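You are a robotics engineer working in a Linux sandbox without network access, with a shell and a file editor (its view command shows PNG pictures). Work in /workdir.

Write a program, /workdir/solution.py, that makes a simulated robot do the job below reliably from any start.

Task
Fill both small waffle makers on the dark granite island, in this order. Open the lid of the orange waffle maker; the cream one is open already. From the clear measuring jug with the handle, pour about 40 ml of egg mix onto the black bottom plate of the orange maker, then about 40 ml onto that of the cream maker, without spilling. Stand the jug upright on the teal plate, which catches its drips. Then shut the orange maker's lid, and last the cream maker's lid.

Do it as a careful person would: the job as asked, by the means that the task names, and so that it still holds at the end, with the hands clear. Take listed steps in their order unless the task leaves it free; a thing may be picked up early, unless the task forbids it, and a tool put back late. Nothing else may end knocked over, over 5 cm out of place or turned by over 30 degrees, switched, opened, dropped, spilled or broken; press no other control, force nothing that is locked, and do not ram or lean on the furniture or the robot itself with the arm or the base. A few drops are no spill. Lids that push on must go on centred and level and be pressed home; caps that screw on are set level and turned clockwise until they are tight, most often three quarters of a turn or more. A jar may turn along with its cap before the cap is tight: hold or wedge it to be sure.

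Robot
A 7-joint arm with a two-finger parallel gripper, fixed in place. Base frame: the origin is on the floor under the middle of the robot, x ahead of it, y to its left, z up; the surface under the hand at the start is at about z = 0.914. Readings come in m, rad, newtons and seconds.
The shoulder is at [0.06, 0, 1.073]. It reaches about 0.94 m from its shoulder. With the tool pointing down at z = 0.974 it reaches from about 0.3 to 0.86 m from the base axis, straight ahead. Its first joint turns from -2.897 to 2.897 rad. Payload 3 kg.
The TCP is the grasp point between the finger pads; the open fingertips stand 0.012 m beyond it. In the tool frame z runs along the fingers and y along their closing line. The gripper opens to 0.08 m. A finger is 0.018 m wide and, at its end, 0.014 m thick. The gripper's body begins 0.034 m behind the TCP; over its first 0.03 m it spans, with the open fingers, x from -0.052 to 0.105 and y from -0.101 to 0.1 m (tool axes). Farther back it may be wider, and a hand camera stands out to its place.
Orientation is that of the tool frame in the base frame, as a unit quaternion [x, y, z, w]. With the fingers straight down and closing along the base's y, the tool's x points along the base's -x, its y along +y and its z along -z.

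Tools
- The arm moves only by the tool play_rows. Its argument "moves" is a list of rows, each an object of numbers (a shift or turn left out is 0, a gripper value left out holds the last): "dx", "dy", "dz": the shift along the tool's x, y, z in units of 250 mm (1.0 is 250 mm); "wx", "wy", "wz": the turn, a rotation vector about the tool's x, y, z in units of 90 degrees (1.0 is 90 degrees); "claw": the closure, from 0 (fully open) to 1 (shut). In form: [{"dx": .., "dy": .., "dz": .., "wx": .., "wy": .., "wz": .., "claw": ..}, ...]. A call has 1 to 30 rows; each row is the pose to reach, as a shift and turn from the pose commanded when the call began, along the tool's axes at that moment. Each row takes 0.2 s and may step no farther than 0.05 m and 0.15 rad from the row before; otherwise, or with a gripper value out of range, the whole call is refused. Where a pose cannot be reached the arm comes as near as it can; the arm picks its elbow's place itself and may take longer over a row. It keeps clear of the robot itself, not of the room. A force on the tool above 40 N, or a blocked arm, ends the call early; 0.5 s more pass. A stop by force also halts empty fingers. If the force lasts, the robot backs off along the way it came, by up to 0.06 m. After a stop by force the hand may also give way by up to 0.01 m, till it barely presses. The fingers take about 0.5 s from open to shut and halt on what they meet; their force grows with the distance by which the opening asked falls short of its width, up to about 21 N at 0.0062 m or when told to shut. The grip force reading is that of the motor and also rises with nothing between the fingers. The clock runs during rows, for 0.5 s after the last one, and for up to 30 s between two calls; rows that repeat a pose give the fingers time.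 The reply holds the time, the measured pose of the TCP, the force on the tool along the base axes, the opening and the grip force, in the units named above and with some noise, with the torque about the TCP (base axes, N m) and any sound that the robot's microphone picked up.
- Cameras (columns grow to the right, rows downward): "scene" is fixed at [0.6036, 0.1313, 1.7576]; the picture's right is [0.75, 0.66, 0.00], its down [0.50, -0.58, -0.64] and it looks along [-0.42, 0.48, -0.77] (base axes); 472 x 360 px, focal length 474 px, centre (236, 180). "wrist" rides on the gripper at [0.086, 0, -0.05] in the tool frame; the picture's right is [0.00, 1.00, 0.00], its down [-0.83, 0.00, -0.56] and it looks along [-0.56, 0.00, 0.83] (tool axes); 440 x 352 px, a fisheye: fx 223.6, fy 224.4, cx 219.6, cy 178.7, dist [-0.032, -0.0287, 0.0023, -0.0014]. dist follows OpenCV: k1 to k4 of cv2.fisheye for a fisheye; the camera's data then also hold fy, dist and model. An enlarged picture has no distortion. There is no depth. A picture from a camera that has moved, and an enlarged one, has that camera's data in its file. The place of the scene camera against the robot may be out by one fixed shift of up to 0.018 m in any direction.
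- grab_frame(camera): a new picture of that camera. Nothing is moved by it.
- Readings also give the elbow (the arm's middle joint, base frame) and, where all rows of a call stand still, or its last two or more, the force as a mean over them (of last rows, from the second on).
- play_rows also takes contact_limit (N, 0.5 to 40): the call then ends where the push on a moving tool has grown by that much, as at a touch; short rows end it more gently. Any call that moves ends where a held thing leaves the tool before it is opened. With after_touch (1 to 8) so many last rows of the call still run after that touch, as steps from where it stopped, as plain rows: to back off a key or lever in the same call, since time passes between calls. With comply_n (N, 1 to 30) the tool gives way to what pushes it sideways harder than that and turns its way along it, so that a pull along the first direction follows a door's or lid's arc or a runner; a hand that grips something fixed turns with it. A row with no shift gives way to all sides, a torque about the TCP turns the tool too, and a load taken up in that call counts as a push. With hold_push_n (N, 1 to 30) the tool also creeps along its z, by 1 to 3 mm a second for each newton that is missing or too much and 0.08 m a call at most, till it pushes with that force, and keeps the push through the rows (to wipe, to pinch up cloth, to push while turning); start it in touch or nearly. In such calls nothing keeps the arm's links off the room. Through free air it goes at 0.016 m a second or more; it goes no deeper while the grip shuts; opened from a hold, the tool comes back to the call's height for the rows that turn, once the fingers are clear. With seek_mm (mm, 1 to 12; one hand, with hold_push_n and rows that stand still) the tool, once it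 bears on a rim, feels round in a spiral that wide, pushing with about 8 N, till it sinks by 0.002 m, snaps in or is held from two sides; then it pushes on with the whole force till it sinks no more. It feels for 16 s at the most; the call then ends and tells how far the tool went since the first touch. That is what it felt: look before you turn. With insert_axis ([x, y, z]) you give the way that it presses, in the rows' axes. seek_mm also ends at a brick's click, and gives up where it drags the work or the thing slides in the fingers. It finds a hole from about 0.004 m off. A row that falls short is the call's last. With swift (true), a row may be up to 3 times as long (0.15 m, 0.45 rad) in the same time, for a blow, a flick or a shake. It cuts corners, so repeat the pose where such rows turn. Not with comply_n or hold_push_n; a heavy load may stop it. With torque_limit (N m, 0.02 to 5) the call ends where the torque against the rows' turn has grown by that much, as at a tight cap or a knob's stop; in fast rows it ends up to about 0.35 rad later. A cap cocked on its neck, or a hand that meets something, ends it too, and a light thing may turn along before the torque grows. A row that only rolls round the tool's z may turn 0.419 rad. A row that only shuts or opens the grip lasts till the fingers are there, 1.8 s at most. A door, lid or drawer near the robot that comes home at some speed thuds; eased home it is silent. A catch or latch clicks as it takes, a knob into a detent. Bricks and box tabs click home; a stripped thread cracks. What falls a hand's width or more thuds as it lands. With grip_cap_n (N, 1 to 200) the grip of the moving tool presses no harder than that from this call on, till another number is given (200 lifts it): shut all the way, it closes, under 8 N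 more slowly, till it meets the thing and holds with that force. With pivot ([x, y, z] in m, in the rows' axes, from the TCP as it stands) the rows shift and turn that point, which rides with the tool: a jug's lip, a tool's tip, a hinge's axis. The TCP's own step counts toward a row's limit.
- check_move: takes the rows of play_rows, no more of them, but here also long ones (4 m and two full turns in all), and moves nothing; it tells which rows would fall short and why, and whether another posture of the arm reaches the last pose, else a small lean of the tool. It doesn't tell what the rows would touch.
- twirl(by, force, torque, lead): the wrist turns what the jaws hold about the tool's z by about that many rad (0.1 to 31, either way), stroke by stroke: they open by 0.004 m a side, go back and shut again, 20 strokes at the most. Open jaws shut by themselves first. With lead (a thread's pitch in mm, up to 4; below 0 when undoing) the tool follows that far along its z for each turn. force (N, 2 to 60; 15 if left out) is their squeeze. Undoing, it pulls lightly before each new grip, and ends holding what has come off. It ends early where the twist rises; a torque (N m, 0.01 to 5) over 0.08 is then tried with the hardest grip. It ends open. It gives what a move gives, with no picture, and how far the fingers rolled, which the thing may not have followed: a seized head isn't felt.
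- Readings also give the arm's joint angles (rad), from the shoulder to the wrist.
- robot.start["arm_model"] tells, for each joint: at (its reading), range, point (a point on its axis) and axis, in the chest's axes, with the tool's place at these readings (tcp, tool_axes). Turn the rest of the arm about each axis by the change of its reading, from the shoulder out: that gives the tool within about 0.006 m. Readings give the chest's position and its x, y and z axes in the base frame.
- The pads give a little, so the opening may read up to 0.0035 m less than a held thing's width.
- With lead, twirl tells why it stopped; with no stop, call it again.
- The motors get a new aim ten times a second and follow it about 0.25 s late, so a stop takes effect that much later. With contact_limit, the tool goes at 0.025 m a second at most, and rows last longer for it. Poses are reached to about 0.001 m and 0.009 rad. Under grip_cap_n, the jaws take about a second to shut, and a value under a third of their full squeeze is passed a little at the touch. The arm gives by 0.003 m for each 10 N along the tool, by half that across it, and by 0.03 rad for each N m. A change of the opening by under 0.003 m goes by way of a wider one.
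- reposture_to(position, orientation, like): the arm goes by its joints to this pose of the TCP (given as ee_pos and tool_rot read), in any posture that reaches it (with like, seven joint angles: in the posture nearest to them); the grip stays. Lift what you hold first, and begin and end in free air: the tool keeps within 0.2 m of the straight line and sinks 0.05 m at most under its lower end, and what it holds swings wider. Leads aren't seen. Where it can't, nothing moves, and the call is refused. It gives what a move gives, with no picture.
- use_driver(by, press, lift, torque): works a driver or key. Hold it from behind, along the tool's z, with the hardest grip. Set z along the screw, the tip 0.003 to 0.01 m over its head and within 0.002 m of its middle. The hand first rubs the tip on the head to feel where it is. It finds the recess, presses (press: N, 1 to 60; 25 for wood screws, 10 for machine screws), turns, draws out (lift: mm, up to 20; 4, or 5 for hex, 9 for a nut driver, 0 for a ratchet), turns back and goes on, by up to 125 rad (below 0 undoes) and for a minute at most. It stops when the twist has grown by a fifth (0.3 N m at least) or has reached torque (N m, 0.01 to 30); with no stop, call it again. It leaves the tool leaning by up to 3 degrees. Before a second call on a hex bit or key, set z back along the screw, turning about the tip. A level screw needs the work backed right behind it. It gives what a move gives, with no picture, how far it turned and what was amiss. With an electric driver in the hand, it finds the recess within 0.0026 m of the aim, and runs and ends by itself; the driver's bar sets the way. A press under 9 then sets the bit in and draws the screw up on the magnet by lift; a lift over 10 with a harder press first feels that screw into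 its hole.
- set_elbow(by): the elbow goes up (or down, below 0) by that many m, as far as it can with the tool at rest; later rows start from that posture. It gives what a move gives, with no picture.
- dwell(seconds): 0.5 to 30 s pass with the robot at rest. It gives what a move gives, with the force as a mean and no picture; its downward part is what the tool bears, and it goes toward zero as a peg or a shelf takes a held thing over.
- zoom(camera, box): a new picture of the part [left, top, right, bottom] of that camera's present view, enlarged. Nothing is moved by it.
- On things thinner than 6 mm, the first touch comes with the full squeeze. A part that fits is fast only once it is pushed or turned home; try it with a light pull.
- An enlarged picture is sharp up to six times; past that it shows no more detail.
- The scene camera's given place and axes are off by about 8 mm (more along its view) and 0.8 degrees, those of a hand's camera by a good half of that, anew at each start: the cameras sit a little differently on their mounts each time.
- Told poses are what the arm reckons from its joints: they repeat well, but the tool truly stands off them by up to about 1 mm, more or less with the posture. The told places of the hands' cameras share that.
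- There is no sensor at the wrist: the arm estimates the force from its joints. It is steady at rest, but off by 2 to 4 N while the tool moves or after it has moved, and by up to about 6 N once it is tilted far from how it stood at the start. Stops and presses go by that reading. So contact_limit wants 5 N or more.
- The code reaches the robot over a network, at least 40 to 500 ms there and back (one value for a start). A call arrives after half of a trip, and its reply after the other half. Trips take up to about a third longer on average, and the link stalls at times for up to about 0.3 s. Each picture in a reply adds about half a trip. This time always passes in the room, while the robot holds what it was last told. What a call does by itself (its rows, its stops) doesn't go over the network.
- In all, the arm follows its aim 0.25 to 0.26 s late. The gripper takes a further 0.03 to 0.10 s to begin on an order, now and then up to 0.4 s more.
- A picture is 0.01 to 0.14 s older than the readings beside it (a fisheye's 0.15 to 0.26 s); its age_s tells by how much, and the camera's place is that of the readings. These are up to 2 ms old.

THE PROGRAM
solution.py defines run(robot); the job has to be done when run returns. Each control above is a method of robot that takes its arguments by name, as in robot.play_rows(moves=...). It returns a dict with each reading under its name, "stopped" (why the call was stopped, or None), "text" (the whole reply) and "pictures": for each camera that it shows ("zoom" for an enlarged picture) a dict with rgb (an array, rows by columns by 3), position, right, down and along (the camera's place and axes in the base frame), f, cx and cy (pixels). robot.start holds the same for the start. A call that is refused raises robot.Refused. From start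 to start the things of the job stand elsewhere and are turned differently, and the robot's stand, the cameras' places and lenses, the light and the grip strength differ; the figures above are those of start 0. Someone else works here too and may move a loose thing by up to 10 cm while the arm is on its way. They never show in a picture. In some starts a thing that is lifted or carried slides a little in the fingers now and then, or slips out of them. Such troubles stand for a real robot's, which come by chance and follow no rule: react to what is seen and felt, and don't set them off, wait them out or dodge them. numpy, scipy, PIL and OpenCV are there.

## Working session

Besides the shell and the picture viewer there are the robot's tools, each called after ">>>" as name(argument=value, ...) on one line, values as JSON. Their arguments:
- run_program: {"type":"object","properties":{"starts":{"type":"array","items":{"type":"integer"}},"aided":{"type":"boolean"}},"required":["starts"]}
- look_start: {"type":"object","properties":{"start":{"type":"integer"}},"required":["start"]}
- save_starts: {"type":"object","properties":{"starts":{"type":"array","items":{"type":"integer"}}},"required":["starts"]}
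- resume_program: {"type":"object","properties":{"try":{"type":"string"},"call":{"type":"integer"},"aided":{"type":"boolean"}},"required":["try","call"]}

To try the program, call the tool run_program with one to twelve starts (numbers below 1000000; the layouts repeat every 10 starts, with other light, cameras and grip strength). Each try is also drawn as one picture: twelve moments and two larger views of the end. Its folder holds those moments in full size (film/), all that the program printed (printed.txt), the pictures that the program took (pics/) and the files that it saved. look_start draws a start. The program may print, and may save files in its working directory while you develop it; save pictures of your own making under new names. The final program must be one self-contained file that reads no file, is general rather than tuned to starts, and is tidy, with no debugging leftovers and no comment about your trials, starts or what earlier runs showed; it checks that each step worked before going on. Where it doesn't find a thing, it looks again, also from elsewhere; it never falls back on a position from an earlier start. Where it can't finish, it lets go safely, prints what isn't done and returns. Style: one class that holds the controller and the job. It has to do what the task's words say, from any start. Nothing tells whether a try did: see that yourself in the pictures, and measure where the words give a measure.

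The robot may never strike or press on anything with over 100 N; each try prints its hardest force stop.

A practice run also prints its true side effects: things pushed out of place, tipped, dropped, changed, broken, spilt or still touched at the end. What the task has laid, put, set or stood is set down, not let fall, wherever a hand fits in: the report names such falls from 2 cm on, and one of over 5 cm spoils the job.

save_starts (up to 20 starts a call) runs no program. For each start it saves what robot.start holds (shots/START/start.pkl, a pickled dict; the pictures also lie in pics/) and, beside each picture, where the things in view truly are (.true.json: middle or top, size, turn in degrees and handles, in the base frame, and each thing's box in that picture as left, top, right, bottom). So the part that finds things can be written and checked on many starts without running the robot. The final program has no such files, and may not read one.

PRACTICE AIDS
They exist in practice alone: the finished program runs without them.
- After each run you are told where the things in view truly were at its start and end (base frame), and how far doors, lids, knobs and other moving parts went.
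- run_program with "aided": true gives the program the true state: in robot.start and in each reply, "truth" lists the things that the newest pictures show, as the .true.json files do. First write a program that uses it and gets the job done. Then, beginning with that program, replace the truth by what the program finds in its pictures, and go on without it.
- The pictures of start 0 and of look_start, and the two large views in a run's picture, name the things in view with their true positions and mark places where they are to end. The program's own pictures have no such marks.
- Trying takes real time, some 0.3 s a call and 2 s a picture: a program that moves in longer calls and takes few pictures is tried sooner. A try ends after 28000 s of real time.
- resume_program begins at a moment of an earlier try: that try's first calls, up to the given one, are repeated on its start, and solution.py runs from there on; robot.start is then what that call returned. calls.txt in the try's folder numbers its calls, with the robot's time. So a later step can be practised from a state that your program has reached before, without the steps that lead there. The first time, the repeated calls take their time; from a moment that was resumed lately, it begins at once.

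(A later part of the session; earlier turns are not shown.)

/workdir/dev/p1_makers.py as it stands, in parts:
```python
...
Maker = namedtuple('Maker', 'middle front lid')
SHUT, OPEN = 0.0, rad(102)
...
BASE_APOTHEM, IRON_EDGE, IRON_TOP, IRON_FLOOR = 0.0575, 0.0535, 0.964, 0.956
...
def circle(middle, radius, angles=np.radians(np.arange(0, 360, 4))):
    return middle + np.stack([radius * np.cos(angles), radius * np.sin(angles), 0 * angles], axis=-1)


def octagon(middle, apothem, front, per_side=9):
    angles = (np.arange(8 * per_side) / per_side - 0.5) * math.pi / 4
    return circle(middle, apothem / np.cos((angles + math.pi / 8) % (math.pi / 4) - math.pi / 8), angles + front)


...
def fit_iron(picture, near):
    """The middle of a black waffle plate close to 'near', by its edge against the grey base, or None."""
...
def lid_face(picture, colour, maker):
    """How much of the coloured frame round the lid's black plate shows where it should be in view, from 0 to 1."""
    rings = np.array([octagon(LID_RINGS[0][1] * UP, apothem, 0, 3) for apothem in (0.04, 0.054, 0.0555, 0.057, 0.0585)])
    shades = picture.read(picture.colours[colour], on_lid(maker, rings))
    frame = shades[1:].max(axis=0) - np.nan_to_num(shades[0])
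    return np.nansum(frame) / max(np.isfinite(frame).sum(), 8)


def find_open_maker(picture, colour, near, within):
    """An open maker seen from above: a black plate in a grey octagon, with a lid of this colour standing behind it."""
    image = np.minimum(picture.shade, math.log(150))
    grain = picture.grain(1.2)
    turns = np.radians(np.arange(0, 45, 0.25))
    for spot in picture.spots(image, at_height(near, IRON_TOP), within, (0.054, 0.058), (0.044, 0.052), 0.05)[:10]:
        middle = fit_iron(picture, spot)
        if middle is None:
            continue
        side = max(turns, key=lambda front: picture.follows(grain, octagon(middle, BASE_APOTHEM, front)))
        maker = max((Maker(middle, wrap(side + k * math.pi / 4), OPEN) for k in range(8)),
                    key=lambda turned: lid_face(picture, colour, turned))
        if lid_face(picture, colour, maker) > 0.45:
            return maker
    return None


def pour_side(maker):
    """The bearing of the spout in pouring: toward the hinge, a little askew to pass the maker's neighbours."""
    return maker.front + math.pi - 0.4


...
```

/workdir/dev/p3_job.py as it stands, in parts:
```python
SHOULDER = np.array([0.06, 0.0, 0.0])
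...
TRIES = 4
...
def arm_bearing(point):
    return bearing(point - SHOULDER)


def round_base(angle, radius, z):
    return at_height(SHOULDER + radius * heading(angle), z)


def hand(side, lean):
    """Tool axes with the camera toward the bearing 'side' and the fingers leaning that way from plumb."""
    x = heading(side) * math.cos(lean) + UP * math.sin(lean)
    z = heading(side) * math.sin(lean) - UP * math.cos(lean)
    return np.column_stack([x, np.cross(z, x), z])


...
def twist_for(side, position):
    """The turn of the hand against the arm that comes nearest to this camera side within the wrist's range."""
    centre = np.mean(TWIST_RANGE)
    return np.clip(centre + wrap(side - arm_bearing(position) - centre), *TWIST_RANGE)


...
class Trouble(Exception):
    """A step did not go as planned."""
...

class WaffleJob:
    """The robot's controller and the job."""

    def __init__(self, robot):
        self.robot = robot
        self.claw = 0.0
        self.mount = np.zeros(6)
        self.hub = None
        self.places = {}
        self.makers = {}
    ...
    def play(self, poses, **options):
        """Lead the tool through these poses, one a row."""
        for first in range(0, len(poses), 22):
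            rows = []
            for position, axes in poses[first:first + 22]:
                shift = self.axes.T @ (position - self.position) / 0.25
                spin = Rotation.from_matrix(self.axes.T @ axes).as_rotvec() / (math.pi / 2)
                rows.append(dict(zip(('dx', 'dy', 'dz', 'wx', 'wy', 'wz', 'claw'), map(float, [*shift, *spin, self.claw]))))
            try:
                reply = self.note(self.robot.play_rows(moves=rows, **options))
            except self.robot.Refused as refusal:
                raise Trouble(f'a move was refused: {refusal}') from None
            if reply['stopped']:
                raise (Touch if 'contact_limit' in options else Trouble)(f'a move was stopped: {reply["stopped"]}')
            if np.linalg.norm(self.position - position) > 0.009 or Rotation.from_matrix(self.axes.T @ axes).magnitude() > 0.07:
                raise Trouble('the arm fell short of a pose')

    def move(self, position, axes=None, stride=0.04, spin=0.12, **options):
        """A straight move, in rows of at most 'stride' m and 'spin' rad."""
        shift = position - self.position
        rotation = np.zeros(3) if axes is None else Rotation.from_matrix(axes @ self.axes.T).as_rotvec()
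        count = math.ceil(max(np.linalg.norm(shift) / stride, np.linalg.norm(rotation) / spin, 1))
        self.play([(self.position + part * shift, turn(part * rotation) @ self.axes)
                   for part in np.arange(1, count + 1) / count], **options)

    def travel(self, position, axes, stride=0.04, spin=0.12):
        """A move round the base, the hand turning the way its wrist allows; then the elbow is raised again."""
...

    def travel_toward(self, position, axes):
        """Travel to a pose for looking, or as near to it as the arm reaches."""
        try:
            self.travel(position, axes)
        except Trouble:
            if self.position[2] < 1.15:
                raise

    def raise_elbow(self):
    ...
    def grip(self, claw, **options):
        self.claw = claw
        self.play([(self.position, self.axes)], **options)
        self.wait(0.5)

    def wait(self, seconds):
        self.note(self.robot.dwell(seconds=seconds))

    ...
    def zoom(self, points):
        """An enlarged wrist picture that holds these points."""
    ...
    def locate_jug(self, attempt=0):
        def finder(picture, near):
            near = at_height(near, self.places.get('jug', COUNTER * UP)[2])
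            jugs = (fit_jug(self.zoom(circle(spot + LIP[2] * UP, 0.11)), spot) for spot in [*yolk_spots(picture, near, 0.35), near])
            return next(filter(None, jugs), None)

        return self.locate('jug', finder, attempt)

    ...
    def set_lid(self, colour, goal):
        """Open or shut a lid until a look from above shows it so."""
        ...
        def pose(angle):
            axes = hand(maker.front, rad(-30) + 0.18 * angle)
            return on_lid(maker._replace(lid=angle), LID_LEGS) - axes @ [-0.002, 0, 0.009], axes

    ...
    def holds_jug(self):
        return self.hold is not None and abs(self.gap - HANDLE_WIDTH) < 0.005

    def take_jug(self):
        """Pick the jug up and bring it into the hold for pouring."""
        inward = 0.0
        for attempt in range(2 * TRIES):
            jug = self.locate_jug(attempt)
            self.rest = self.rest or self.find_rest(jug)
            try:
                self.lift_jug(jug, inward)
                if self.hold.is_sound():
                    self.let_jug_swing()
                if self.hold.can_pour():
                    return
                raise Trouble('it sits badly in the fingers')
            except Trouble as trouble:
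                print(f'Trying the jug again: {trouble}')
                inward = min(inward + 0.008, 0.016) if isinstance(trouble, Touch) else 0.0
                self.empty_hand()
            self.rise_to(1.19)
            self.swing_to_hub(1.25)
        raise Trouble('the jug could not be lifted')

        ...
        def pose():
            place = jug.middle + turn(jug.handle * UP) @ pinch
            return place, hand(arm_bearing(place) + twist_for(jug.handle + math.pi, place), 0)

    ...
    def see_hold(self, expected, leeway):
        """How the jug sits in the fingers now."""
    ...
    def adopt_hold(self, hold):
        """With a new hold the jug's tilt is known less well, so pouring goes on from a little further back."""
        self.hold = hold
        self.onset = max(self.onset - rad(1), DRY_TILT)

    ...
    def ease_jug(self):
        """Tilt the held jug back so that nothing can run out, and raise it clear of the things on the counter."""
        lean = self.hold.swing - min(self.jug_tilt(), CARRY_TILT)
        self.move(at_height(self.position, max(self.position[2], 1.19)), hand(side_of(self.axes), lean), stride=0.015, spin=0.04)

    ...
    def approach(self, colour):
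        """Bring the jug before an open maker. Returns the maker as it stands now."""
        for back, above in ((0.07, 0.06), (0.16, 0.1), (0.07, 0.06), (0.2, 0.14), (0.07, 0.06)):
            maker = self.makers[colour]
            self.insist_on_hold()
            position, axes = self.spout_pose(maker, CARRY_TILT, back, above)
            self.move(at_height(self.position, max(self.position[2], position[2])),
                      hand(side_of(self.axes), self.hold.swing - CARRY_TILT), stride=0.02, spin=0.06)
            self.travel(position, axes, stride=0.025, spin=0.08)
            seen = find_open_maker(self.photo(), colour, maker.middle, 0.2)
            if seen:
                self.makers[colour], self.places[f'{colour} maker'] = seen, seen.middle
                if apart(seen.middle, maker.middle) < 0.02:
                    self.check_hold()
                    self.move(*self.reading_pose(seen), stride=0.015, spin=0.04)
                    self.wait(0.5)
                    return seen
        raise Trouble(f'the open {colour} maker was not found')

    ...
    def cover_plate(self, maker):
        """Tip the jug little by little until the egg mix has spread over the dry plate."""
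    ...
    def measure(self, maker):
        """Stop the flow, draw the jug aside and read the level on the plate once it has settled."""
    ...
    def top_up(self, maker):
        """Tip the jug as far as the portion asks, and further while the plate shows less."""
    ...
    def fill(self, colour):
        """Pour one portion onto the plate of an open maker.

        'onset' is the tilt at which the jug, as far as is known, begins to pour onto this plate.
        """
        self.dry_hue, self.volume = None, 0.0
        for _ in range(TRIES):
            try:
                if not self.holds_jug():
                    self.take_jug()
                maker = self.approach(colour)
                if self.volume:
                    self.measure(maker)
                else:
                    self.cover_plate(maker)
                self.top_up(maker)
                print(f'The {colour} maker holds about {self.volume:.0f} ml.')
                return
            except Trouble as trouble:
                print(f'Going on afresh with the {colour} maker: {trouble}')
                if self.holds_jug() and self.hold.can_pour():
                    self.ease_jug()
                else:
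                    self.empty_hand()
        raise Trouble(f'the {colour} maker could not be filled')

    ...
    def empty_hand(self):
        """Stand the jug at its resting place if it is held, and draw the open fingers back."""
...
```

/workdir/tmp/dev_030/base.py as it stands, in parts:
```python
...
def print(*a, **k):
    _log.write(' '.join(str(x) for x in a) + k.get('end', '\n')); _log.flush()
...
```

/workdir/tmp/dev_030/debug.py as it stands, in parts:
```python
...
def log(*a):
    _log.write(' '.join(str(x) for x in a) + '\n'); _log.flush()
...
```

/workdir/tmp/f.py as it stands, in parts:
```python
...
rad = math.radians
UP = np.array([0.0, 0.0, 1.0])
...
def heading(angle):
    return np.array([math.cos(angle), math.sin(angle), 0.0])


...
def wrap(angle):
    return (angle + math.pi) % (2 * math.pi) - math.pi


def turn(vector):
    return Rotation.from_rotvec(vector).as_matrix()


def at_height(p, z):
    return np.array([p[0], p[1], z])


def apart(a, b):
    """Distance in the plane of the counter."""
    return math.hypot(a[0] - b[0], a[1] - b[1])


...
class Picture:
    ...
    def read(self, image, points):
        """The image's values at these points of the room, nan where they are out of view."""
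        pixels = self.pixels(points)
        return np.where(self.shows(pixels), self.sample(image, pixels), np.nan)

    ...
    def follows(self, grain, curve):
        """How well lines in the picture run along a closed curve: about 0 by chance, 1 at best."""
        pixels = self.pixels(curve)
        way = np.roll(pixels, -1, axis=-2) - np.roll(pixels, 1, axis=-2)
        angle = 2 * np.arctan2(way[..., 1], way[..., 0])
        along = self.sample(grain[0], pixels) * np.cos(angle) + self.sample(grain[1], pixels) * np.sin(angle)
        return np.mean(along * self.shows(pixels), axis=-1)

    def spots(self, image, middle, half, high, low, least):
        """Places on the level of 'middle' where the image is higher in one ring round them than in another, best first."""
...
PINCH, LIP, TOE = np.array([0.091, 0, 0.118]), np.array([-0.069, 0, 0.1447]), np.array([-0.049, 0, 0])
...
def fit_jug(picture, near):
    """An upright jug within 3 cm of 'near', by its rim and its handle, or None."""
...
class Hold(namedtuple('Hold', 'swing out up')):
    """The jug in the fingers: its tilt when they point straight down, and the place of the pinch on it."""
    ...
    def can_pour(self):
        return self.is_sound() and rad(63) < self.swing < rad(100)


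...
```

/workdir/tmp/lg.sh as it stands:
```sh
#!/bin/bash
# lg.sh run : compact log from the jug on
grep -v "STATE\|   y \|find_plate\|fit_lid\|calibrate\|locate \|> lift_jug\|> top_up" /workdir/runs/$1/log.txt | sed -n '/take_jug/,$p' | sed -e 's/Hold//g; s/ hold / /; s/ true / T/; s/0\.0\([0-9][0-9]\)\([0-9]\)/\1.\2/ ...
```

```bash
cd /workdir && cat dev/p0_head.py; cat tmp/mk4.py
```

```text
"""Fill two waffle makers from a measuring jug, park the jug on the teal plate, shut both lids."""
import math
from collections import namedtuple
from functools import cached_property

import cv2
import numpy as np
from scipy import ndimage
from scipy.optimize import least_squares, minimize
from scipy.spatial.transform import Rotation

rad = math.radians
UP = np.array([0.0, 0.0, 1.0])
COUNTER = 0.914
PAD_CORNERS = np.array([[0.0093, 0.04925, -0.006], [0.0093, -0.04925, -0.006]])


def heading(angle):
    return np.array([math.cos(angle), math.sin(angle), 0.0])


def bearing(v):
    return math.atan2(v[1], v[0])


def wrap(angle):
    return (angle + math.pi) % (2 * math.pi) - math.pi


def turn(vector):
    return Rotation.from_rotvec(vector).as_matrix()


def at_height(p, z):
    return np.array([p[0], p[1], z])


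def apart(a, b):
    """Distance in the plane of the counter."""
    return math.hypot(a[0] - b[0], a[1] - b[1])


def ramp(value, zero, one):
    return np.clip((value - zero) / (one - zero), 0, 1)


def smooth(image, sigma):
    return cv2.GaussianBlur(image, (0, 0), sigma)


def climb(score, start, steps):
    """The local maximum of score near start, and its value."""
    start, steps, n = np.asarray(start), np.asarray(steps), len(start)
    best = minimize(lambda u: -score(start + u * steps), np.zeros(n), method='Nelder-Mead',
                    options=dict(initial_simplex=np.eye(n + 1, n, -1), xatol=0.02, fatol=1e-4))
    return start + best.x * steps, -best.fun


class Picture:
    """An image with its camera. 'mount' corrects the told camera: shift and turn in its own axes."""

    def __init__(self, data, mount=None):
        self.data = data
        self.rgb = np.asarray(data['rgb'], np.float32)
        self.grey = self.rgb.mean(axis=2)
        self.size = np.array(self.grey.shape[::-1])
        self.focal = np.array([data['f'], data.get('fy', data['f'])])
        self.dist = np.array(data['dist']) if 'dist' in data else None
        self.centre = np.array([data['cx'], data['cy']]) - 0.5
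        self.axes = Rotation.from_matrix(np.column_stack([data['right'], data['down'], data['along']])).as_matrix()
        self.eye = np.array(data['position'], float)
        if mount is not None:
            self.eye = self.eye + self.axes @ mount[:3]
            self.axes = self.axes @ turn(mount[3:])

    def pixels(self, points):
        v = (np.asarray(points) - self.eye) @ self.axes
        if self.dist is None:
            return self.centre + self.focal * v[..., :2] / np.maximum(v[..., 2:], 1e-6)
        off = np.maximum(np.hypot(v[..., 0], v[..., 1]), 1e-9)
        angle = np.minimum(np.arctan2(off, v[..., 2]), 1.3)
        bent = angle * np.polyval([*self.dist[::-1], 1.0], angle ** 2)
        return self.centre + self.focal * v[..., :2] * (bent / off)[..., None]

    def rays(self, pixels):
        xy = (np.asarray(pixels, float) - self.centre) / self.focal
        if self.dist is not None:
            flat = cv2.fisheye.undistortPoints(xy.reshape(-1, 1, 2), np.eye(3), self.dist)
            xy = flat.reshape(xy.shape)
        return np.concatenate([xy, np.ones_like(xy[..., :1])], axis=-1) @ self.axes.T

    def on_level(self, pixels, z):
        """Where the rays of these pixels meet the level z."""
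        d = self.rays(pixels)
        return self.eye + d * (z - self.eye[2]) / np.minimum(d[..., 2:], -1e-3)

    def shows(self, pixels, margin=1):
        inside = np.all((pixels >= margin) & (pixels <= self.size - 1 - margin), axis=-1)
        if self.dist is not None:
            inside &= np.linalg.norm((pixels - self.centre) / self.focal, axis=-1) < 0.95
        return inside

    def sample(self, image, pixels):
        return ndimage.map_coordinates(image, [pixels[..., 1], pixels[..., 0]], order=1, mode='nearest')

    def plan(self, image, middle, half, step):
        """The level through 'middle' seen from above: image (columns along x), seen mask, and each cell's place."""
        ticks = np.arange(-round(half / step), round(half / step) + 1) * step
        places = middle + np.stack([*np.meshgrid(ticks, ticks), np.zeros((len(ticks),) * 2)], axis=-1)
        pixels = self.pixels(places).astype(np.float32)
        return cv2.remap(image, pixels[..., 0], pixels[..., 1], cv2.INTER_CUBIC), self.shows(pixels), places

    def read(self, image, points):
        """The image's values at these points of the room, nan where they are out of view."""
        pixels = self.pixels(points)
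        return np.where(self.shows(pixels), self.sample(image, pixels), np.nan)

    @cached_property
    def colours(self):
        """How much each pixel looks like each colour of the job, from 0 to 1."""
        r, g, b = smooth(self.rgb, 0.6).transpose(2, 0, 1)
        full = np.maximum(r, g) + 25
        warm, yellow = (r - g) / full, (g - b) / full
        return dict(orange=ramp(warm - yellow, 0.14, 0.26) * ramp(warm, 0.15, 0.3),
                    cream=ramp(g, 50, 90) * ramp(yellow, 0.06, 0.12) * ramp(warm, 0.2, 0.14) * ramp(warm, -0.06, 0),
                    teal=ramp((np.minimum(g, 1.2 * b) - r) / full, 0.12, 0.3),
                    yolk=ramp(yellow, 0.28, 0.4) * ramp(warm, 0.02, 0.1) * ramp(g / full, 0.5, 0.58))

    @cached_property
    def shade(self):
        return np.log(smooth(self.grey, 0.7) + 15)

    def grain(self, blur):
        """The direction of lines and edges at each pixel, whatever their contrast, as a doubled angle."""
        rows, cols = np.gradient(self.shade)
        slope = cols + 1j * rows
        field = -slope ** 2 / (np.abs(slope) ** 2 + 0.04 ** 2)
        return smooth(field.real, blur), smooth(field.imag, blur)

    def follows(self, grain, curve):
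        """How well lines in the picture run along a closed curve: about 0 by chance, 1 at best."""
        pixels = self.pixels(curve)
        way = np.roll(pixels, -1, axis=-2) - np.roll(pixels, 1, axis=-2)
        angle = 2 * np.arctan2(way[..., 1], way[..., 0])
        along = self.sample(grain[0], pixels) * np.cos(angle) + self.sample(grain[1], pixels) * np.sin(angle)
        return np.mean(along * self.shows(pixels), axis=-1)

    def spots(self, image, middle, half, high, low, least):
        """Places on the level of 'middle' where the image is higher in one ring round them than in another, best first."""
        step = 0.0025
        plan, seen, places = self.plan(image, middle, half, step)
        ticks = np.arange(-round(max(*high, *low) / step), round(max(*high, *low) / step) + 1) * step
        radius = np.hypot(*np.meshgrid(ticks, ticks))
        rings = [(radius >= inner) & (radius <= outer) for inner, outer in (high, low)]
        response = cv2.filter2D(plan * seen, -1, rings[0] / rings[0].sum() - rings[1] / rings[1].sum())
        below = np.linalg.norm(places - self.eye, axis=-1) < 2.5 * (self.eye[2] - middle[2])
        tops = seen & below & (response > least) & (response == ndimage.maximum_filter(response, 15))
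        return places[tops][np.argsort(-response[tops])]


def band_pass(image, fine, coarse):
    return smooth(image, fine) - smooth(image, coarse)


def peak_shift(before, peak, after):
    """Sub-sample place of a maximum from its two neighbours."""
    return 0.5 * (before - after) / np.minimum(before - 2 * peak + after, -1e-9)


def granite_matches(a, b, middle, reach):
    """Pixel pairs of two pictures that show the same specks of the counter."""
    step, half = 0.0015, 11
    plans = []
    for picture in (a, b):
        image, seen, places = picture.plan(picture.rgb, middle, 0.36, step)
        grey = np.maximum(image.mean(axis=2), 0)
        steep = np.linalg.norm(places - picture.eye, axis=-1) < 1.75 * (picture.eye[2] - COUNTER)
        stone = seen & steep & (np.ptp(image, axis=2) < 0.25 * grey + 14) & (grey < 150)
        stone = cv2.erode(stone.astype(np.uint8), np.ones((2 * half + 1,) * 2, np.uint8))
        plans.append((band_pass(np.log(grey + 15), 0.8, 5), stone))
    (first, stone_a), (second, stone_b) = plans
    wide = half + reach
    pairs = []
    for row in range(wide, len(first) - wide, 10):
        for col in range(wide, len(first) - wide, 10):
            if not (stone_a[row, col] and stone_b[row, col]):
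                continue
            score = cv2.matchTemplate(second[row - wide:row + wide + 1, col - wide:col + wide + 1],
                                      first[row - half:row + half + 1, col - half:col + half + 1],
                                      cv2.TM_CCOEFF_NORMED)
            _, best, _, (x, y) = cv2.minMaxLoc(score)
            if best > 0.7 and 0 < x < 2 * reach and 0 < y < 2 * reach:
                shift = [x - reach + peak_shift(*score[y, x - 1:x + 2]), y - reach + peak_shift(*score[y - 1:y + 2, x]), 0]
                pairs.append((a.pixels(places[row, col]), b.pixels(places[row, col] + step * np.array(shift))))
    return np.array(pairs).reshape(-1, 2, 2)


def find_pad_corner(picture, image, corner, axes):
    """The pixel of a dark finger pad's corner against the white finger. 'corner' is given in the tool's 'axes'."""
    outward = np.sign(corner[1] - (picture.eye @ axes)[1])
    along = np.linspace(0.001, 0.011, 11)[:, None]
    border = corner + np.concatenate([along * [0, -0.05 * outward, 1], along * [-1, 0, 0]])
    across = np.repeat([[0, 0.0006 * outward, 0], [0, 0, -0.0008]], len(along), axis=0)
    white, dark, pixel = (picture.pixels(points @ axes.T) for points in (border + across, border - across, corner))

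    def contrast(shift):
        step = picture.sample(image, white + shift[..., None, :]) - picture.sample(image, dark + shift[..., None, :])
        return np.sqrt(np.maximum(step, 0)).mean(axis=-1)

    shifts = np.mgrid[-35.0:36, -35.0:36].reshape(2, -1).T
    return pixel + climb(contrast, shifts[contrast(shifts).argmax()], [0.5, 0.5])[0]


def calibrate_mount(frames, middle, position, axes):
    """How the wrist camera sits on its mount, from the counter's pattern and the open fingers in several frames.

    The tool's pose is that of the last frame. Returns the correction and the number of specks that agree with it.
    """
    mount, agreeing = np.zeros(6), 0
    spread = np.array([0.004] * 3 + [0.006] * 3)
    corners = position @ axes + PAD_CORNERS
    blend = smooth(np.mean([Picture(frame).grey for frame in frames], axis=0), 0.6)
    pads = [find_pad_corner(Picture(frames[-1]), blend, corner, axes) for corner in corners]
    for reach, tolerance in ((16, 0.002), (4, 0.0006)):
        pictures = [Picture(frame, mount) for frame in frames]
        links = [(i, j, granite_matches(pictures[i], pictures[j], middle, reach))
                 for i in range(len(frames)) for j in range(i)]
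        links = [link for link in links if len(link[2])]
        if not links:
            break

        def gaps(m):
            views = [Picture(frame, m) for frame in frames]
            return np.concatenate([(views[i].on_level(px[:, 0], COUNTER) - views[j].on_level(px[:, 1], COUNTER))[:, :2]
                                   for i, j, px in links])

        def misses(m):
            specks = gaps(m).ravel() / tolerance
            fingers = (Picture(frames[-1], m).pixels(corners @ axes.T) - pads).ravel()
            return np.r_[np.sign(specks) * np.sqrt(np.log1p(specks ** 2)), 20 * fingers, m / spread]

        mount = least_squares(misses, mount, x_scale=spread).x
        agreeing = int(np.sum(np.linalg.norm(gaps(mount), axis=1) < 0.0012))
    return mount, agreeing
import sys; sys.path.insert(0,'tmp')
from mk import *
from multiprocessing import Pool
RUNS2=RUNS[10:]+[f'029_start{n}' for n in range(30,42)]+[f'031_start{n}' for n in (50,53,55,56,8)]
def ms(run):
    if run.endswith('start8'): return []
    return [s for s in maker_set([run]) if s[0]!='close' and s[5].lid]
S=[s for r in RUNS2 for s in ms(r)]
for n,k0 in ((58,167),(54,165),(52,166)):
    run=f'031_start{n}'; F=files_of(run); T=truth(n)['cream waffle maker']
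    mk=Maker(at_height(np.array(T['centre'])+0.0115*heading(rad(T['yaw'])),IRON_TOP),rad(T['yaw']),OPEN)
    S+=[('cut',run,F[k],mount_of(run),'cream',mk) for k in [k for k in F if k>k0][0:3:2]]
def one(i):
    kind,run,f,M,col,mk=S[i]; P=Picture(load(f),M); other='orange' if col=='cream' else 'cream'
    right=lid_face(P,col,mk); wrong=max(lid_face(P,col,mk._replace(front=mk.front+k*math.pi/4)) for k in range(1,8))
    false=0
    for spot in P.spots(np.minimum(P.shade, math.log(150)), mk.middle, 0.35, (0.054, 0.058), (0.044, 0.052), 0.05)[:10]:
        m=fit_iron(P,spot)
        if m is not None and apart(m,mk.middle)>0.01:
            false=max(false,max(lid_face(P,col,Maker(m,rad(a),OPEN)) for a in range(0,360,8)))
    return (kind,col),[right,wrong,false],f
if __name__=='__main__':
    np.set_printoptions(precision=2,suppress=True,linewidth=200); R={}
    for k,row,f in Pool(2).map(one,range(len(S))):
        R.setdefault(k,[]).append(row)
        if row[2]>0.42: print(k,np.array(row),f)
    for k,v in sorted(R.items()):
        v=np.array(v); print(k,len(v),'min',v.min(0),'med',np.median(v,0),'max',v.max(0))
```

```bash
cd /workdir && grep -n "def lift_jug" -A 32 dev/p3_job.py; cat tmp/mk.py; cat tmp/ap.py; nproc
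```

```text
323:    def lift_jug(self, jug, inward):
324-        """Pinch the top corner of the handle from above, with the camera over the jug, and lift.
325-
326-        Where there is little room behind the handle, the pinch goes 'inward' along its top.
327-        """
328-        def pose():
329-            place = jug.middle + turn(jug.handle * UP) @ pinch
330-            return place, hand(arm_bearing(place) + twist_for(jug.handle + math.pi, place), 0)
331-
332-        pinch = PINCH + inward * np.array([-1, 0, 0.4])
333-        self.claw = 0.3
334-        place, axes = pose()
335-        self.travel(at_height(self.hub, 1.24), turn((arm_bearing(self.hub) - arm_bearing(place)) * UP) @ axes)
336-        self.travel_toward(place + 0.15 * UP + 0.06 * axes[:, 0], axes)
337-        self.wait(0.5)
338-        seen = fit_jug(self.zoom(circle(jug.middle + LIP[2] * UP + 0.01 * heading(jug.handle), 0.085)), jug.middle)
339-        if not seen or abs(wrap(seen.handle - jug.handle)) > 0.3:
340-            raise Trouble('it is no longer where it was')
341-        jug = seen
342-        place, axes = pose()
343-        self.move(place + 0.05 * UP, axes, contact_limit=12)
344-        self.move(place, axes, stride=0.01, contact_limit=12)
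345-        self.grip(1.0, grip_cap_n=200)
346-        self.adopt_hold(Hold(rad(14), pinch[0], pinch[2]))
347-        if not self.holds_jug():
348-            raise Trouble('the fingers missed the handle')
349-        self.move(round_base(arm_bearing(place), min(apart(place, SHOULDER), 0.66), place[2] + 0.15), stride=0.008)
350-        self.hold = self.see_hold(self.hold, rad(22))
351-
352-    def let_jug_swing(self):
353-        """Lean the hand back while the jug hangs in an eased grip, until the camera looks over its spout."""
354-        side, lean, squeeze = arm_bearing(self.hub) - 1.3, rad(50), 16
355-        self.swing_to_hub(1.19, stride=0.025, spin=0.08)
import sys; sys.path.insert(0,'tmp')
from hset import *
N=pickle.load(open('tmp/mounts27.pkl','rb'))
def maker_set(runs):
    out=[]
    for run in runs:
        M=N[int(run[-2:])] if run.startswith('027') else mount_of(run); F=files_of(run); L=open(f'runs/{run}/log.txt').read().split('\n'); k=0
        for l in L:
            m=re.match(r'\[(\d+)',l)
            if m: k=int(m.group(1))
            m=re.match(r'\[(\d+) \d+s\] (locate|approach) Maker\(([-\d.]+),([-\d.]+),([-\d.]+),lid (\d+)\) ?(\w*)',l)
            if m:
                kk=max(x for x in F if x<=k and 'wrist' in F[x]); mk=Maker(np.array([float(m[3]),float(m[4]),IRON_TOP]),rad(float(m[5])),rad(float(m[6])))
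                col=m[7] or min(('orange','cream'),key=lambda c:apart(truth(int(run[-2:]))[c+' waffle maker']['centre'],mk.middle))
                out.append((m[2],run,F[kk],M,col,mk))
            m=re.match(r'   fit_lid (\w+) \(Maker\(([-\d.]+),([-\d.]+),([-\d.]+),lid (\d+)\)',l)
            if m and 'swing_lid' in prev:
                kk=min(x for x in F if x>k); out.append(('close',run,F[kk],M,m[1],Maker(np.array([float(m[2]),float(m[3]),IRON_TOP]),rad(float(m[4])),rad(float(m[5])))))
            prev=l
    return out
RUNS=[f'027_start{n}' for n in range(10,20)]+[f'028_start{n}' for n in (10,11,16,17,18,19,22,23,24,25)]
def newcream(P,a,b,w):
    r, g, bb = smooth(P.rgb, 0.6).transpose(2, 0, 1)
    return P.colours['cream']*ramp(g/(ndimage.maximum_filter(g,w)+1),a,b)
if __name__=='__main__':
    S=maker_set(RUNS); S.append(('locate','028_start18',files_of('028_start18')[241],mount_of('028_start18'),'cream',Maker(np.array([0.3146,0.5343,0.964]),rad(-120),SHUT)))
    np.set_printoptions(precision=2,suppress=True,linewidth=200); R={}
    for kind,run,f,M,col,mk in S:
        row=[]
        for par in (None,(0.4,0.7,7),(0.5,0.85,7)):
            P=Picture(load(f),M)
            if par:
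                if col!='cream': break
                P.colours['cream']=newcream(P,*par)
            if kind=='close' or mk.lid==0:
                s,sc=fit_lid(P,col,mk); row+=[sc]
                if kind=='close':
                    T=truth(int(run[-2:]))[col+' waffle maker']; row+=[1e3*apart(s.middle,np.array(T['centre'])+0.0115*heading(rad(T['yaw'])))]
            else: row+=[lid_face(P,col,mk)]
        R.setdefault((kind,col,round(math.degrees(mk.lid))),[]).append(row)
    for k,v in sorted(R.items()):
        v=np.array(v); print(k,len(v),'min',v.min(0),'med',np.median(v,0),'max',v.max(0))
import sys; sys.path.insert(0,'tmp')
from hset import *
ims=[]
for n,k0 in ((58,167),(54,165),(52,166)):
    run=f'031_start{n}'; M=mount_of(run); F=files_of(run); T=truth(n)['cream waffle maker']
    mk=Maker(at_height(np.array(T['centre'])+0.0115*heading(rad(T['yaw'])),IRON_TOP),rad(T['yaw']),OPEN)
    for k in [k for k in F if k>k0][:4]:
        P=Picture(load(F[k]),M); image=np.minimum(P.shade, math.log(150))
        sp=P.spots(image, mk.middle, 0.2, (0.054, 0.058), (0.044, 0.052), 0.05)[:10]
        d=[round(apart(s,mk.middle),3) for s in sp]; mid=fit_iron(P,mk.middle)
        print(n,k,'spots',d[:10],'iron',mid is not None and round(apart(mid,mk.middle),4),'face',round(lid_face(P,'cream',mk),2), find_open_maker(P,'cream',mk.middle,0.2) is not None)
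        im=draw(P,circle(mk.middle,IRON_EDGE)[::6],1); draw(P,on_lid(mk,octagon(0.004*UP,0.056,0,1)),1,(0,0,255),im); ims.append(im)
tile(ims,4)
2
```

```bash
cd /workdir && tmp/lg.sh 031_start57 | head -60; tmp/lg.sh 031_start59 | head -40
```

```text
[49 80s] > take_jug (.)
[54 87s] fit_jug Jug(0.3301,0.2322,133.9) 
[56 89s] find_rest ([0.4098 124.7 0.914 ] -0.872) 
[62 98s] fit_jug Jug(0.3314,0.2333,135.9) 
   grip [66] {'grip_cap_n': 200} gap 22.4 force 32.7
[72 120s] (-8.4,90.7,110.0) T(26.9,83.4,118.9)
[72 120s] > let_jug_swing (.)
   grip [78] {'grip_cap_n': 16} gap 21.8 force 17.0
   STOP play_rows stopped in row 12: the held thing left the tool; the commanded pose is now the measured one
[79] let_jug_swing TROUBLE a move was stopped: stopped in row 12: the held thing left the tool; the commanded pose is now the measured one
PRINT Trying the jug again: a move was stopped: stopped in row 12: the held thing left the tool; the commanded pose is now the measured one
[79 134s] > empty_hand (.)
[89 147s] fit_jug None 
[94 154s] fit_jug None 
[99 160s] fit_jug None 
[104 168s] fit_jug None 
[109 175s] fit_jug None 
[115 185s] fit_jug None 
[116 185s] fit_jug None 
[122 197s] fit_jug None 
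[123 197s] fit_jug Jug(173.3,0.5497,164.8) 
[128 209s] fit_jug None 
[128] lift_jug TROUBLE it is no longer where it was
PRINT Trying the jug again: it is no longer where it was
[128 209s] > empty_hand (.)
[138 226s] fit_jug Jug(146.9,0.5478,28.9) 
[144 239s] fit_jug None 
[144] lift_jug TROUBLE it is no longer where it was
PRINT Trying the jug again: it is no longer where it was
[144 239s] > empty_hand (.)
[154 256s] fit_jug Jug(139.1,0.5529,57.2) 
[160 271s] fit_jug None 
[160] lift_jug TROUBLE it is no longer where it was
PRINT Trying the jug again: it is no longer where it was
[160 271s] > empty_hand (.)
   SHORT ['out of reach, approached as far as the arm can: row 1 (row 1: the arm is stretched; short by 0.022 m and 0.122 rad)'] [0.588, 0.616, 0.098,
[170 291s] fit_jug Jug(122.5,0.5238,-67.2) 
[177 310s] fit_jug None 
[177] lift_jug TROUBLE it is no longer where it was
PRINT Trying the jug again: it is no longer where it was
[177 310s] > empty_hand (.)
[188 330s] fit_jug None 
[193 337s] fit_jug Jug(139.4,0.5533,59.1) 
[199 351s] fit_jug None 
[199] lift_jug TROUBLE it is no longer where it was
PRINT Trying the jug again: it is no longer where it was
[199 351s] > empty_hand (.)
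[209 368s] fit_jug Jug(138.3,0.5533,59.8) 
[215 383s] fit_jug None 
[215] lift_jug TROUBLE it is no longer where it was
PRINT Trying the jug again: it is no longer where it was
[215 383s] > empty_hand (.)
   SHORT ['out of reach, approached as far as the arm can: row 22 (row 22: the arm is stretched; short by 0.005 m and 0.035 rad)'] [0.565, 0.609, 0.13
   SHORT ['out of reach, approached as far as the arm can: row 1 (row 1: the arm is stretched; short by 0.023 m and 0.14 rad)'] [0.56, 0.625, 0.155, 0
[225 402s] fit_jug Jug(122.1,0.5231,-66.2) 
[232 420s] fit_jug None 
[232] lift_jug TROUBLE it is no longer where it was
PRINT Trying the jug again: it is no longer where it was
[232 420s] > empty_hand (.)
[237] take_jug TROUBLE the jug could not be lifted
[48 65s] > take_jug (.)
[53 71s] fit_jug Jug(81.5,0.3621,-1.5) 
[55 73s] find_rest ([0.2058 0.333  0.914 ] -0.163) 
[62 85s] fit_jug Jug(82.5,0.3612,0.6) 
   grip [66] {'grip_cap_n': 200} gap 22.4 force 21.8
FAULT slip
   grip [72] {} gap 0.0 force 15.4
[75] TROUBLE the jug left the fingers
[75] lift_jug TROUBLE the jug left the fingers
PRINT Trying the jug again: the jug left the fingers
[75 105s] > empty_hand (.)
[86 121s] fit_jug Jug(95.2,0.3702,-3.1) 
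[93 134s] fit_jug Jug(97.8,0.3707,-2.6) 
   grip [97] {'grip_cap_n': 200} gap 22.4 force 22.1
[107] TROUBLE the jug cannot be seen in the hand
[107] lift_jug TROUBLE the jug cannot be seen in the hand
PRINT Trying the jug again: the jug cannot be seen in the hand
[107 159s] > empty_hand (.)
[111 169s] > stand_jug (. [0.2058 0.333  0.914 ] -0.163)
[117 175s] (-12.2,89.6,112.0) T(35.9,83.2,116.0)
SLID
[118] stand_jug TROUBLE the arm fell short of a pose
[118] empty_hand TROUBLE the arm fell short of a pose
[118] take_jug TROUBLE the arm fell short of a pose
PRINT Going on afresh with the orange maker: the arm fell short of a pose
[118 181s] > empty_hand (.)
[119] empty_hand TROUBLE the arm fell short of a pose
[119] fill TROUBLE the arm fell short of a pose
PRINT Stopped: the arm fell short of a pose. Not done: fill the orange maker; fill the cream maker; stand the jug on the teal plate; shut the orange l
[119 184s] > empty_hand (.)
END 122 calls 187.7 s; cpu 13
```

```bash
cd /workdir && cp -r dev tmp/dev_032 && python3 - <<'EOF'
import re
p='dev/p1_makers.py'; s=open(p).read()
old=s[s.index('def find_open_maker'):s.index('def pour_side')]
new='''def find_open_maker(picture, colour, near, within):
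    """An open maker seen from above: a black plate in a grey octagon, with a lid of this colour standing behind it.

    One that stands right at 'near' need not show as much of its lid.
    """
    image = np.minimum(picture.shade, math.log(150))
    grain = picture.grain(1.2)
    turns = np.radians(np.arange(0, 45, 0.25))
    for spot in picture.spots(image, at_height(near, IRON_TOP), within, (0.054, 0.058), (0.044, 0.052), 0.05)[:10]:
        middle = fit_iron(picture, spot)
        if middle is None:
            continue
        side = max(turns, key=lambda front: picture.follows(grain, octagon(middle, BASE_APOTHEM, front)))
        maker = max((Maker(middle, wrap(side + k * math.pi / 4), OPEN) for k in range(8)),
                    key=lambda turned: lid_face(picture, colour, turned))
        if lid_face(picture, colour, maker) > (0.4 if apart(middle, near) < 0.02 else 0.65):
            return maker
    return None


'''
s=s.replace(old,new); open(p,'w').write(s)

p='dev/p3_job.py'; s=open(p).read()
def rep(a,b):
    global s
    assert s.count(a)==1,(s.count(a),a)
    s=s.replace(a,b)
rep('''    def travel_toward(self, position, axes):
        """Travel to a pose for looking, or as near to it as the arm reaches."""
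        try:
            self.travel(position, axes)
        except Trouble:
            if self.position[2] < 1.15:
                raise
''','''    def travel_toward(self, position, axes, **pace):
        """Travel to a pose for looking, or as near to it as the arm reaches."""
        try:
            self.travel(position, axes, **pace)
        except Short:
            if self.position[2] < min(1.15, position[2] - 0.02):
                raise
''')
rep('''class WaffleJob:
''','''class Short(Trouble):
    """The arm could not follow all the way."""


class WaffleJob:
''')
rep("raise Trouble('the arm fell short of a pose')","raise Short('the arm fell short of a pose')")
rep("raise Trouble(f'a move was refused: {refusal}') from None","raise Short(f'a move was refused: {refusal}') from None")
rep('''        for attempt in range(2 * TRIES):
            jug = self.locate_jug(attempt)''','''        for attempt in range(TRIES + 2):
            jug = self.locate_jug(attempt)''')
old=s[s.index('        def pose():\n            place = jug.middle'):s.index("        self.hold = self.see_hold(self.hold, rad(22))")]
new='''        pinch = PINCH + inward * np.array([-1, 0, 0.4])
        place = jug.middle + turn(jug.handle * UP) @ pinch
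        easy = hand(arm_bearing(place) + twist_for(jug.handle + math.pi, place), 0)
        self.claw = 0.3
        self.travel(at_height(self.hub, 1.24), turn((arm_bearing(self.hub) - arm_bearing(place)) * UP) @ easy)
        self.travel_toward(place + 0.15 * UP + 0.06 * easy[:, 0], easy)
        self.wait(0.5)
        seen = fit_jug(self.zoom(circle(jug.middle + LIP[2] * UP + 0.01 * heading(jug.handle), 0.085)), jug.middle)
        if not seen or abs(wrap(seen.handle - jug.handle)) > 0.3:
            raise Trouble('it is no longer where it was')
        place, square = seen.middle + turn(seen.handle * UP) @ pinch, hand(seen.handle + math.pi, 0)
        self.move(place + 0.05 * UP, square, contact_limit=12)
        self.move(place, square, stride=0.01, contact_limit=12)
        self.grip(1.0, grip_cap_n=200)
        self.adopt_hold(Hold(rad(14), pinch[0], pinch[2]))
        if not self.holds_jug():
            raise Trouble('the fingers missed the handle')
        self.move(round_base(arm_bearing(place), min(apart(place, SHOULDER), 0.66), place[2] + 0.15), easy, stride=0.008)
'''
rep(old,new)
rep("((0.07, 0.06), (0.16, 0.1), (0.07, 0.06), (0.2, 0.14), (0.07, 0.06)):","((0.07, 0.06), (0.0, 0.12), (0.07, 0.06), (0.14, 0.12), (0.07, 0.06)):")
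rep('''            self.travel(position, axes, stride=0.025, spin=0.08)
            seen = find_open_maker''','''            self.travel_toward(position, axes, stride=0.025, spin=0.08)
            seen = find_open_maker''')
old=s[s.index("        for _ in range(TRIES):\n            try:\n                if not self.holds_jug():\n                    self.take_jug()\n                maker = self.approach"):s.index("        raise Trouble(f'the {colour} maker could not be filled')")]
new='''        for attempt in range(TRIES):
            if not self.holds_jug():
                self.take_jug()
            try:
                maker = self.approach(colour)
                if self.volume:
                    self.measure(maker)
                else:
                    self.cover_plate(maker)
                self.top_up(maker)
                print(f'The {colour} maker holds about {self.volume:.0f} ml.')
                return
            except Trouble as trouble:
                print(f'Going on afresh with the {colour} maker: {trouble}')
                if attempt == 0 and self.holds_jug() and self.hold.can_pour():
                    self.ease_jug()
                else:
                    self.empty_hand()
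                    self.set_lid(colour, OPEN)
'''
rep(old,new)
rep('''        for _ in range(TRIES):
            try:
                if not self.holds_jug():
                    self.take_jug()
                self.ease_jug()
''','''        for _ in range(TRIES):
            if not self.holds_jug():
                self.take_jug()
            try:
                self.ease_jug()
''')
open(p,'w').write(s)
EOF
cat dev/p[0-9]*.py > tmp/f.py; python3 tmp/names.py tmp/f.py; cat tmp/hset.py; grep -n "def lid_face" -A 22 tmp/dev_029/p1_makers.py
```

```text
unused local self in sample
unused local radius in spots
unused local middle in calibrate_mount
unused local blend in calibrate_mount
unused local reach in calibrate_mount
unused local pictures in calibrate_mount
unused local m in gaps
unused local views in gaps
unused local centre in bounded
unused local last in locate
unused local lift in survey
unused local toe in stand_jug
unused local lean in stand_jug
unused {'run'}
Picture missing set() unused {'__init__'}
Hold missing {'up', 'swing', 'out'} unused set()
Trouble missing set() unused set()
Touch missing set() unused set()
Short missing set() unused set()
WaffleJob missing set() unused {'__init__'}
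import sys; sys.path.insert(0,'dev')
from data import *
import re, ast, os
g=lib(); globals().update({k:v for k,v in g.items() if not k.startswith('__')})
def mount_of(run):
    for l in open(f'runs/{run}/log.txt'):
        if l.startswith('STATE'): return np.array(ast.literal_eval(l.split(' ',2)[2])['mount'])
def tool_pose(run,c):
    w=load(f'runs/{run}/pics/000_wrist.png') if os.path.exists(f'runs/{run}/pics/000_wrist.png') else None
    n=int(run.split('start')[1]); return tool_of(n,c)
def files_of(run):
    ks=[int(l.split()[0]) for l in open(f'runs/{run}/calls.txt') if l.split()[-1] in ('grab_frame','zoom')]
    fs=[f for f in sorted(glob.glob(f'runs/{run}/pics/*.png')) if '/000_' not in f]
    assert len(ks)==len(fs),(run,len(ks),len(fs))
    return dict(zip(ks,fs))
def hold_set(runs):
    out=[]
    for run in runs:
        M=mount_of(run); F=files_of(run)
        for k,est,tr in re.findall(r'\[(\d+) \d+s\] hold Hold\(([-\d.,]+)\) true Hold\(([-\d.,]+)\)',open(f'runs/{run}/log.txt').read()):
            if int(k) not in F: continue
            c=load(F[int(k)]); p,R=tool_pose(run,c); e=eval(est); t=eval(tr)
            T=Hold(rad(t[0]),t[1],t[2]); lean=math.atan2(R[2,0],-R[2,2])
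            cen=T.in_tool(np.array([0.0145,0,0.0725])); s2=2*lean-T.swing
            o=Hold(s2,0,0); B=np.array([o.in_tool(np.array([1.,0,0])),o.in_tool(np.array([0,0,1.]))]); v=np.array([0.0145,0.0725])-B@cen
            T2=Hold(s2,*v)
            if math.hypot(T2.out-0.092,T2.up-0.12)<math.hypot(T.out-0.092,T.up-0.12)-0.001: T=T2
            out.append(dict(run=run,k=int(k),c=c,M=M,p=p,R=R,est=Hold(rad(e[0]),e[1],e[2]),T=T,lean=lean))
    return out
f3=lambda h:'%5.1f %5.1f %5.1f'%(math.degrees(h[0]),h[1]*1e3,h[2]*1e3) if h is not None else 'None'
if __name__=='__main__':
    S=hold_set([f'027_start{n}' for n in range(10,20)]); pickle.dump([{**s,'est':tuple(s['est']),'T':tuple(s['T'])} for s in S],open('tmp/hset.pkl','wb')); print(len(S))
    ims=[]
    for s in S:
        if (s['run'][-2:],s['k']) in (('16',69),('16',78),('16',89),('17',77),('18',322),('10',88)):
            P=Picture(s['c'],s['M']); sc=1.1*440/P.size[0]
            im=cv2.resize((P.rgb[:,:,::-1]*1.5).clip(0,255).astype(np.uint8),None,fx=sc,fy=sc,interpolation=cv2.INTER_CUBIC)
            for cv in (RIM[::5],BOTTOM[::5],HANDLE_TOP[::4]): draw(P,s['p']+s['T'].in_tool(cv)@s['R'].T,sc,(0,255,0),im)
            draw(P,s['p']+s['est'].in_tool(RIM[::5])@s['R'].T,sc,(0,0,255),im)
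            ims.append(im); print(s['run'],s['k'],f3(s['T']),f3(s['est']))
    tile(ims,3)
88:def lid_face(picture, colour, maker):
89-    """How much of the coloured frame round the lid's black plate shows where it should, from 0 to 1."""
90-    rings = np.array([octagon(LID_RINGS[0][1] * UP, apothem, 0, 3) for apothem in (0.04, 0.054, 0.0555, 0.057, 0.0585)])
91-    shades = np.nan_to_num(picture.read(picture.colours[colour], on_lid(maker, rings)))
92-    return np.mean(shades[1:].max(axis=0) - shades[0])
93-
94-
95-def find_open_maker(picture, colour, near, within):
96-    """An open maker seen from above: a black plate in a grey octagon, with a lid of this colour standing behind it."""
97-    image = np.minimum(picture.shade, math.log(150))
98-    grain = picture.grain(1.2)
99-    turns = np.radians(np.arange(0, 45, 0.25))
100-    for spot in picture.spots(image, at_height(near, IRON_TOP), within, (0.054, 0.058), (0.044, 0.052), 0.05)[:10]:
101-        middle = fit_iron(picture, spot)
102-        if middle is None:
103-            continue
104-        side = max(turns, key=lambda front: picture.follows(grain, octagon(middle, BASE_APOTHEM, front)))
105-        for maker in (Maker(middle, wrap(side + k * math.pi / 4), OPEN) for k in range(8)):
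106-            if lid_face(picture, colour, maker) > 0.35:
107-                return maker
108-    return None
109-
110-
```

```bash
cd /workdir && for n in 52 54 58; do tmp/lg.sh 031_start$n | tail -22; echo ------; done
```

```text
[166 198s] V 36.306 
PRINT The orange maker holds about 36 ml.
[166 198s] > fill (. cream)
FAULT approach
   SHORT ["out of reach, approached as far as the arm can: row 5 (row 5: the arm would meet the robot's body; short by 0.016 m and 0.0 rad)"] [1.909, 
[183] approach TROUBLE the arm fell short of a pose
PRINT Going on afresh with the cream maker: the arm fell short of a pose
   SHORT ["out of reach, approached as far as the arm can: row 5 (row 5: the arm would meet the robot's body; short by 0.015 m and 0.0 rad)"] [1.911, 
[201] approach TROUBLE the arm fell short of a pose
PRINT Going on afresh with the cream maker: the arm fell short of a pose
   SHORT ["out of reach, approached as far as the arm can: row 5 (row 5: the arm would meet the robot's body; short by 0.015 m and 0.0 rad)"] [1.911, 
[219] approach TROUBLE the arm fell short of a pose
PRINT Going on afresh with the cream maker: the arm fell short of a pose
   SHORT ["out of reach, approached as far as the arm can: row 5 (row 5: the arm would meet the robot's body; short by 0.013 m and 0.0 rad)"] [1.955, 
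[237] approach TROUBLE the arm fell short of a pose
PRINT Going on afresh with the cream maker: the arm fell short of a pose
[238] fill TROUBLE the cream maker could not be filled
PRINT Stopped: the cream maker could not be filled. Not done: fill the cream maker; stand the jug on the teal plate; shut the orange lid; shut the cre
[238 272s] > empty_hand (.)
[241 277s] > stand_jug (. [198.2 0.3775 0.914 ] -0.190)
[244 280s] (77.6,88.9,123.3) T(77.8,90.6,124.9)
END 250 calls 292.6 s; cpu 17
------
[156 190s] (77.5,91.5,123.7) T(77.7,89.6,122.5)
[158 192s] (77.6,91.5,123.6) T(77.7,89.6,122.5)
[160 193s] (77.5,91.5,123.7) T(77.7,89.6,122.5)
[160 193s] > measure (. Maker(0.4751,0.4118,-126.2,lid 102))
[165 202s] V 37.012 
PRINT The orange maker holds about 37 ml.
[165 202s] > fill (. cream)
FAULT approach
[190] approach TROUBLE the open cream maker was not found
PRINT Going on afresh with the cream maker: the open cream maker was not found
[216] approach TROUBLE the open cream maker was not found
PRINT Going on afresh with the cream maker: the open cream maker was not found
[242] approach TROUBLE the open cream maker was not found
PRINT Going on afresh with the cream maker: the open cream maker was not found
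[268] approach TROUBLE the open cream maker was not found
PRINT Going on afresh with the cream maker: the open cream maker was not found
[269] fill TROUBLE the cream maker could not be filled
PRINT Stopped: the cream maker could not be filled. Not done: fill the cream maker; stand the jug on the teal plate; shut the orange lid; shut the cre
[269 303s] > empty_hand (.)
[272 307s] > stand_jug (. [0.2211 0.3267 0.914 ] -0.039)
[275 310s] (77.8,90.3,122.4) T(78.2,89.9,121.5)
END 281 calls 322.2 s; cpu 18
------
t72.60 
[158 213s] (76.5,88.4,120.2) T(76.2,88.0,120.4)
[160 214s] (76.4,88.6,120.4) T(76.2,88.0,120.4)
[162 216s] (76.4,88.5,120.4) T(76.2,88.0,120.4)
[162 216s] > measure (. Maker(0.4245,0.4635,-126.5,lid 102))
[167 225s] V 39.001 
PRINT The orange maker holds about 39 ml.
[167 225s] > fill (. cream)
[192] approach TROUBLE the open cream maker was not found
PRINT Going on afresh with the cream maker: the open cream maker was not found
[218] approach TROUBLE the open cream maker was not found
PRINT Going on afresh with the cream maker: the open cream maker was not found
[244] approach TROUBLE the open cream maker was not found
PRINT Going on afresh with the cream maker: the open cream maker was not found
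[270] approach TROUBLE the open cream maker was not found
PRINT Going on afresh with the cream maker: the open cream maker was not found
[271] fill TROUBLE the cream maker could not be filled
PRINT Stopped: the cream maker could not be filled. Not done: fill the cream maker; stand the jug on the teal plate; shut the orange lid; shut the cre
[271 326s] > empty_hand (.)
[274 331s] > stand_jug (. [0.162  0.3732 0.914 ] -0.110)
[277 334s] (76.6,88.4,120.0) T(76.9,89.1,120.0)
END 283 calls 346.1 s; cpu 18
------
```

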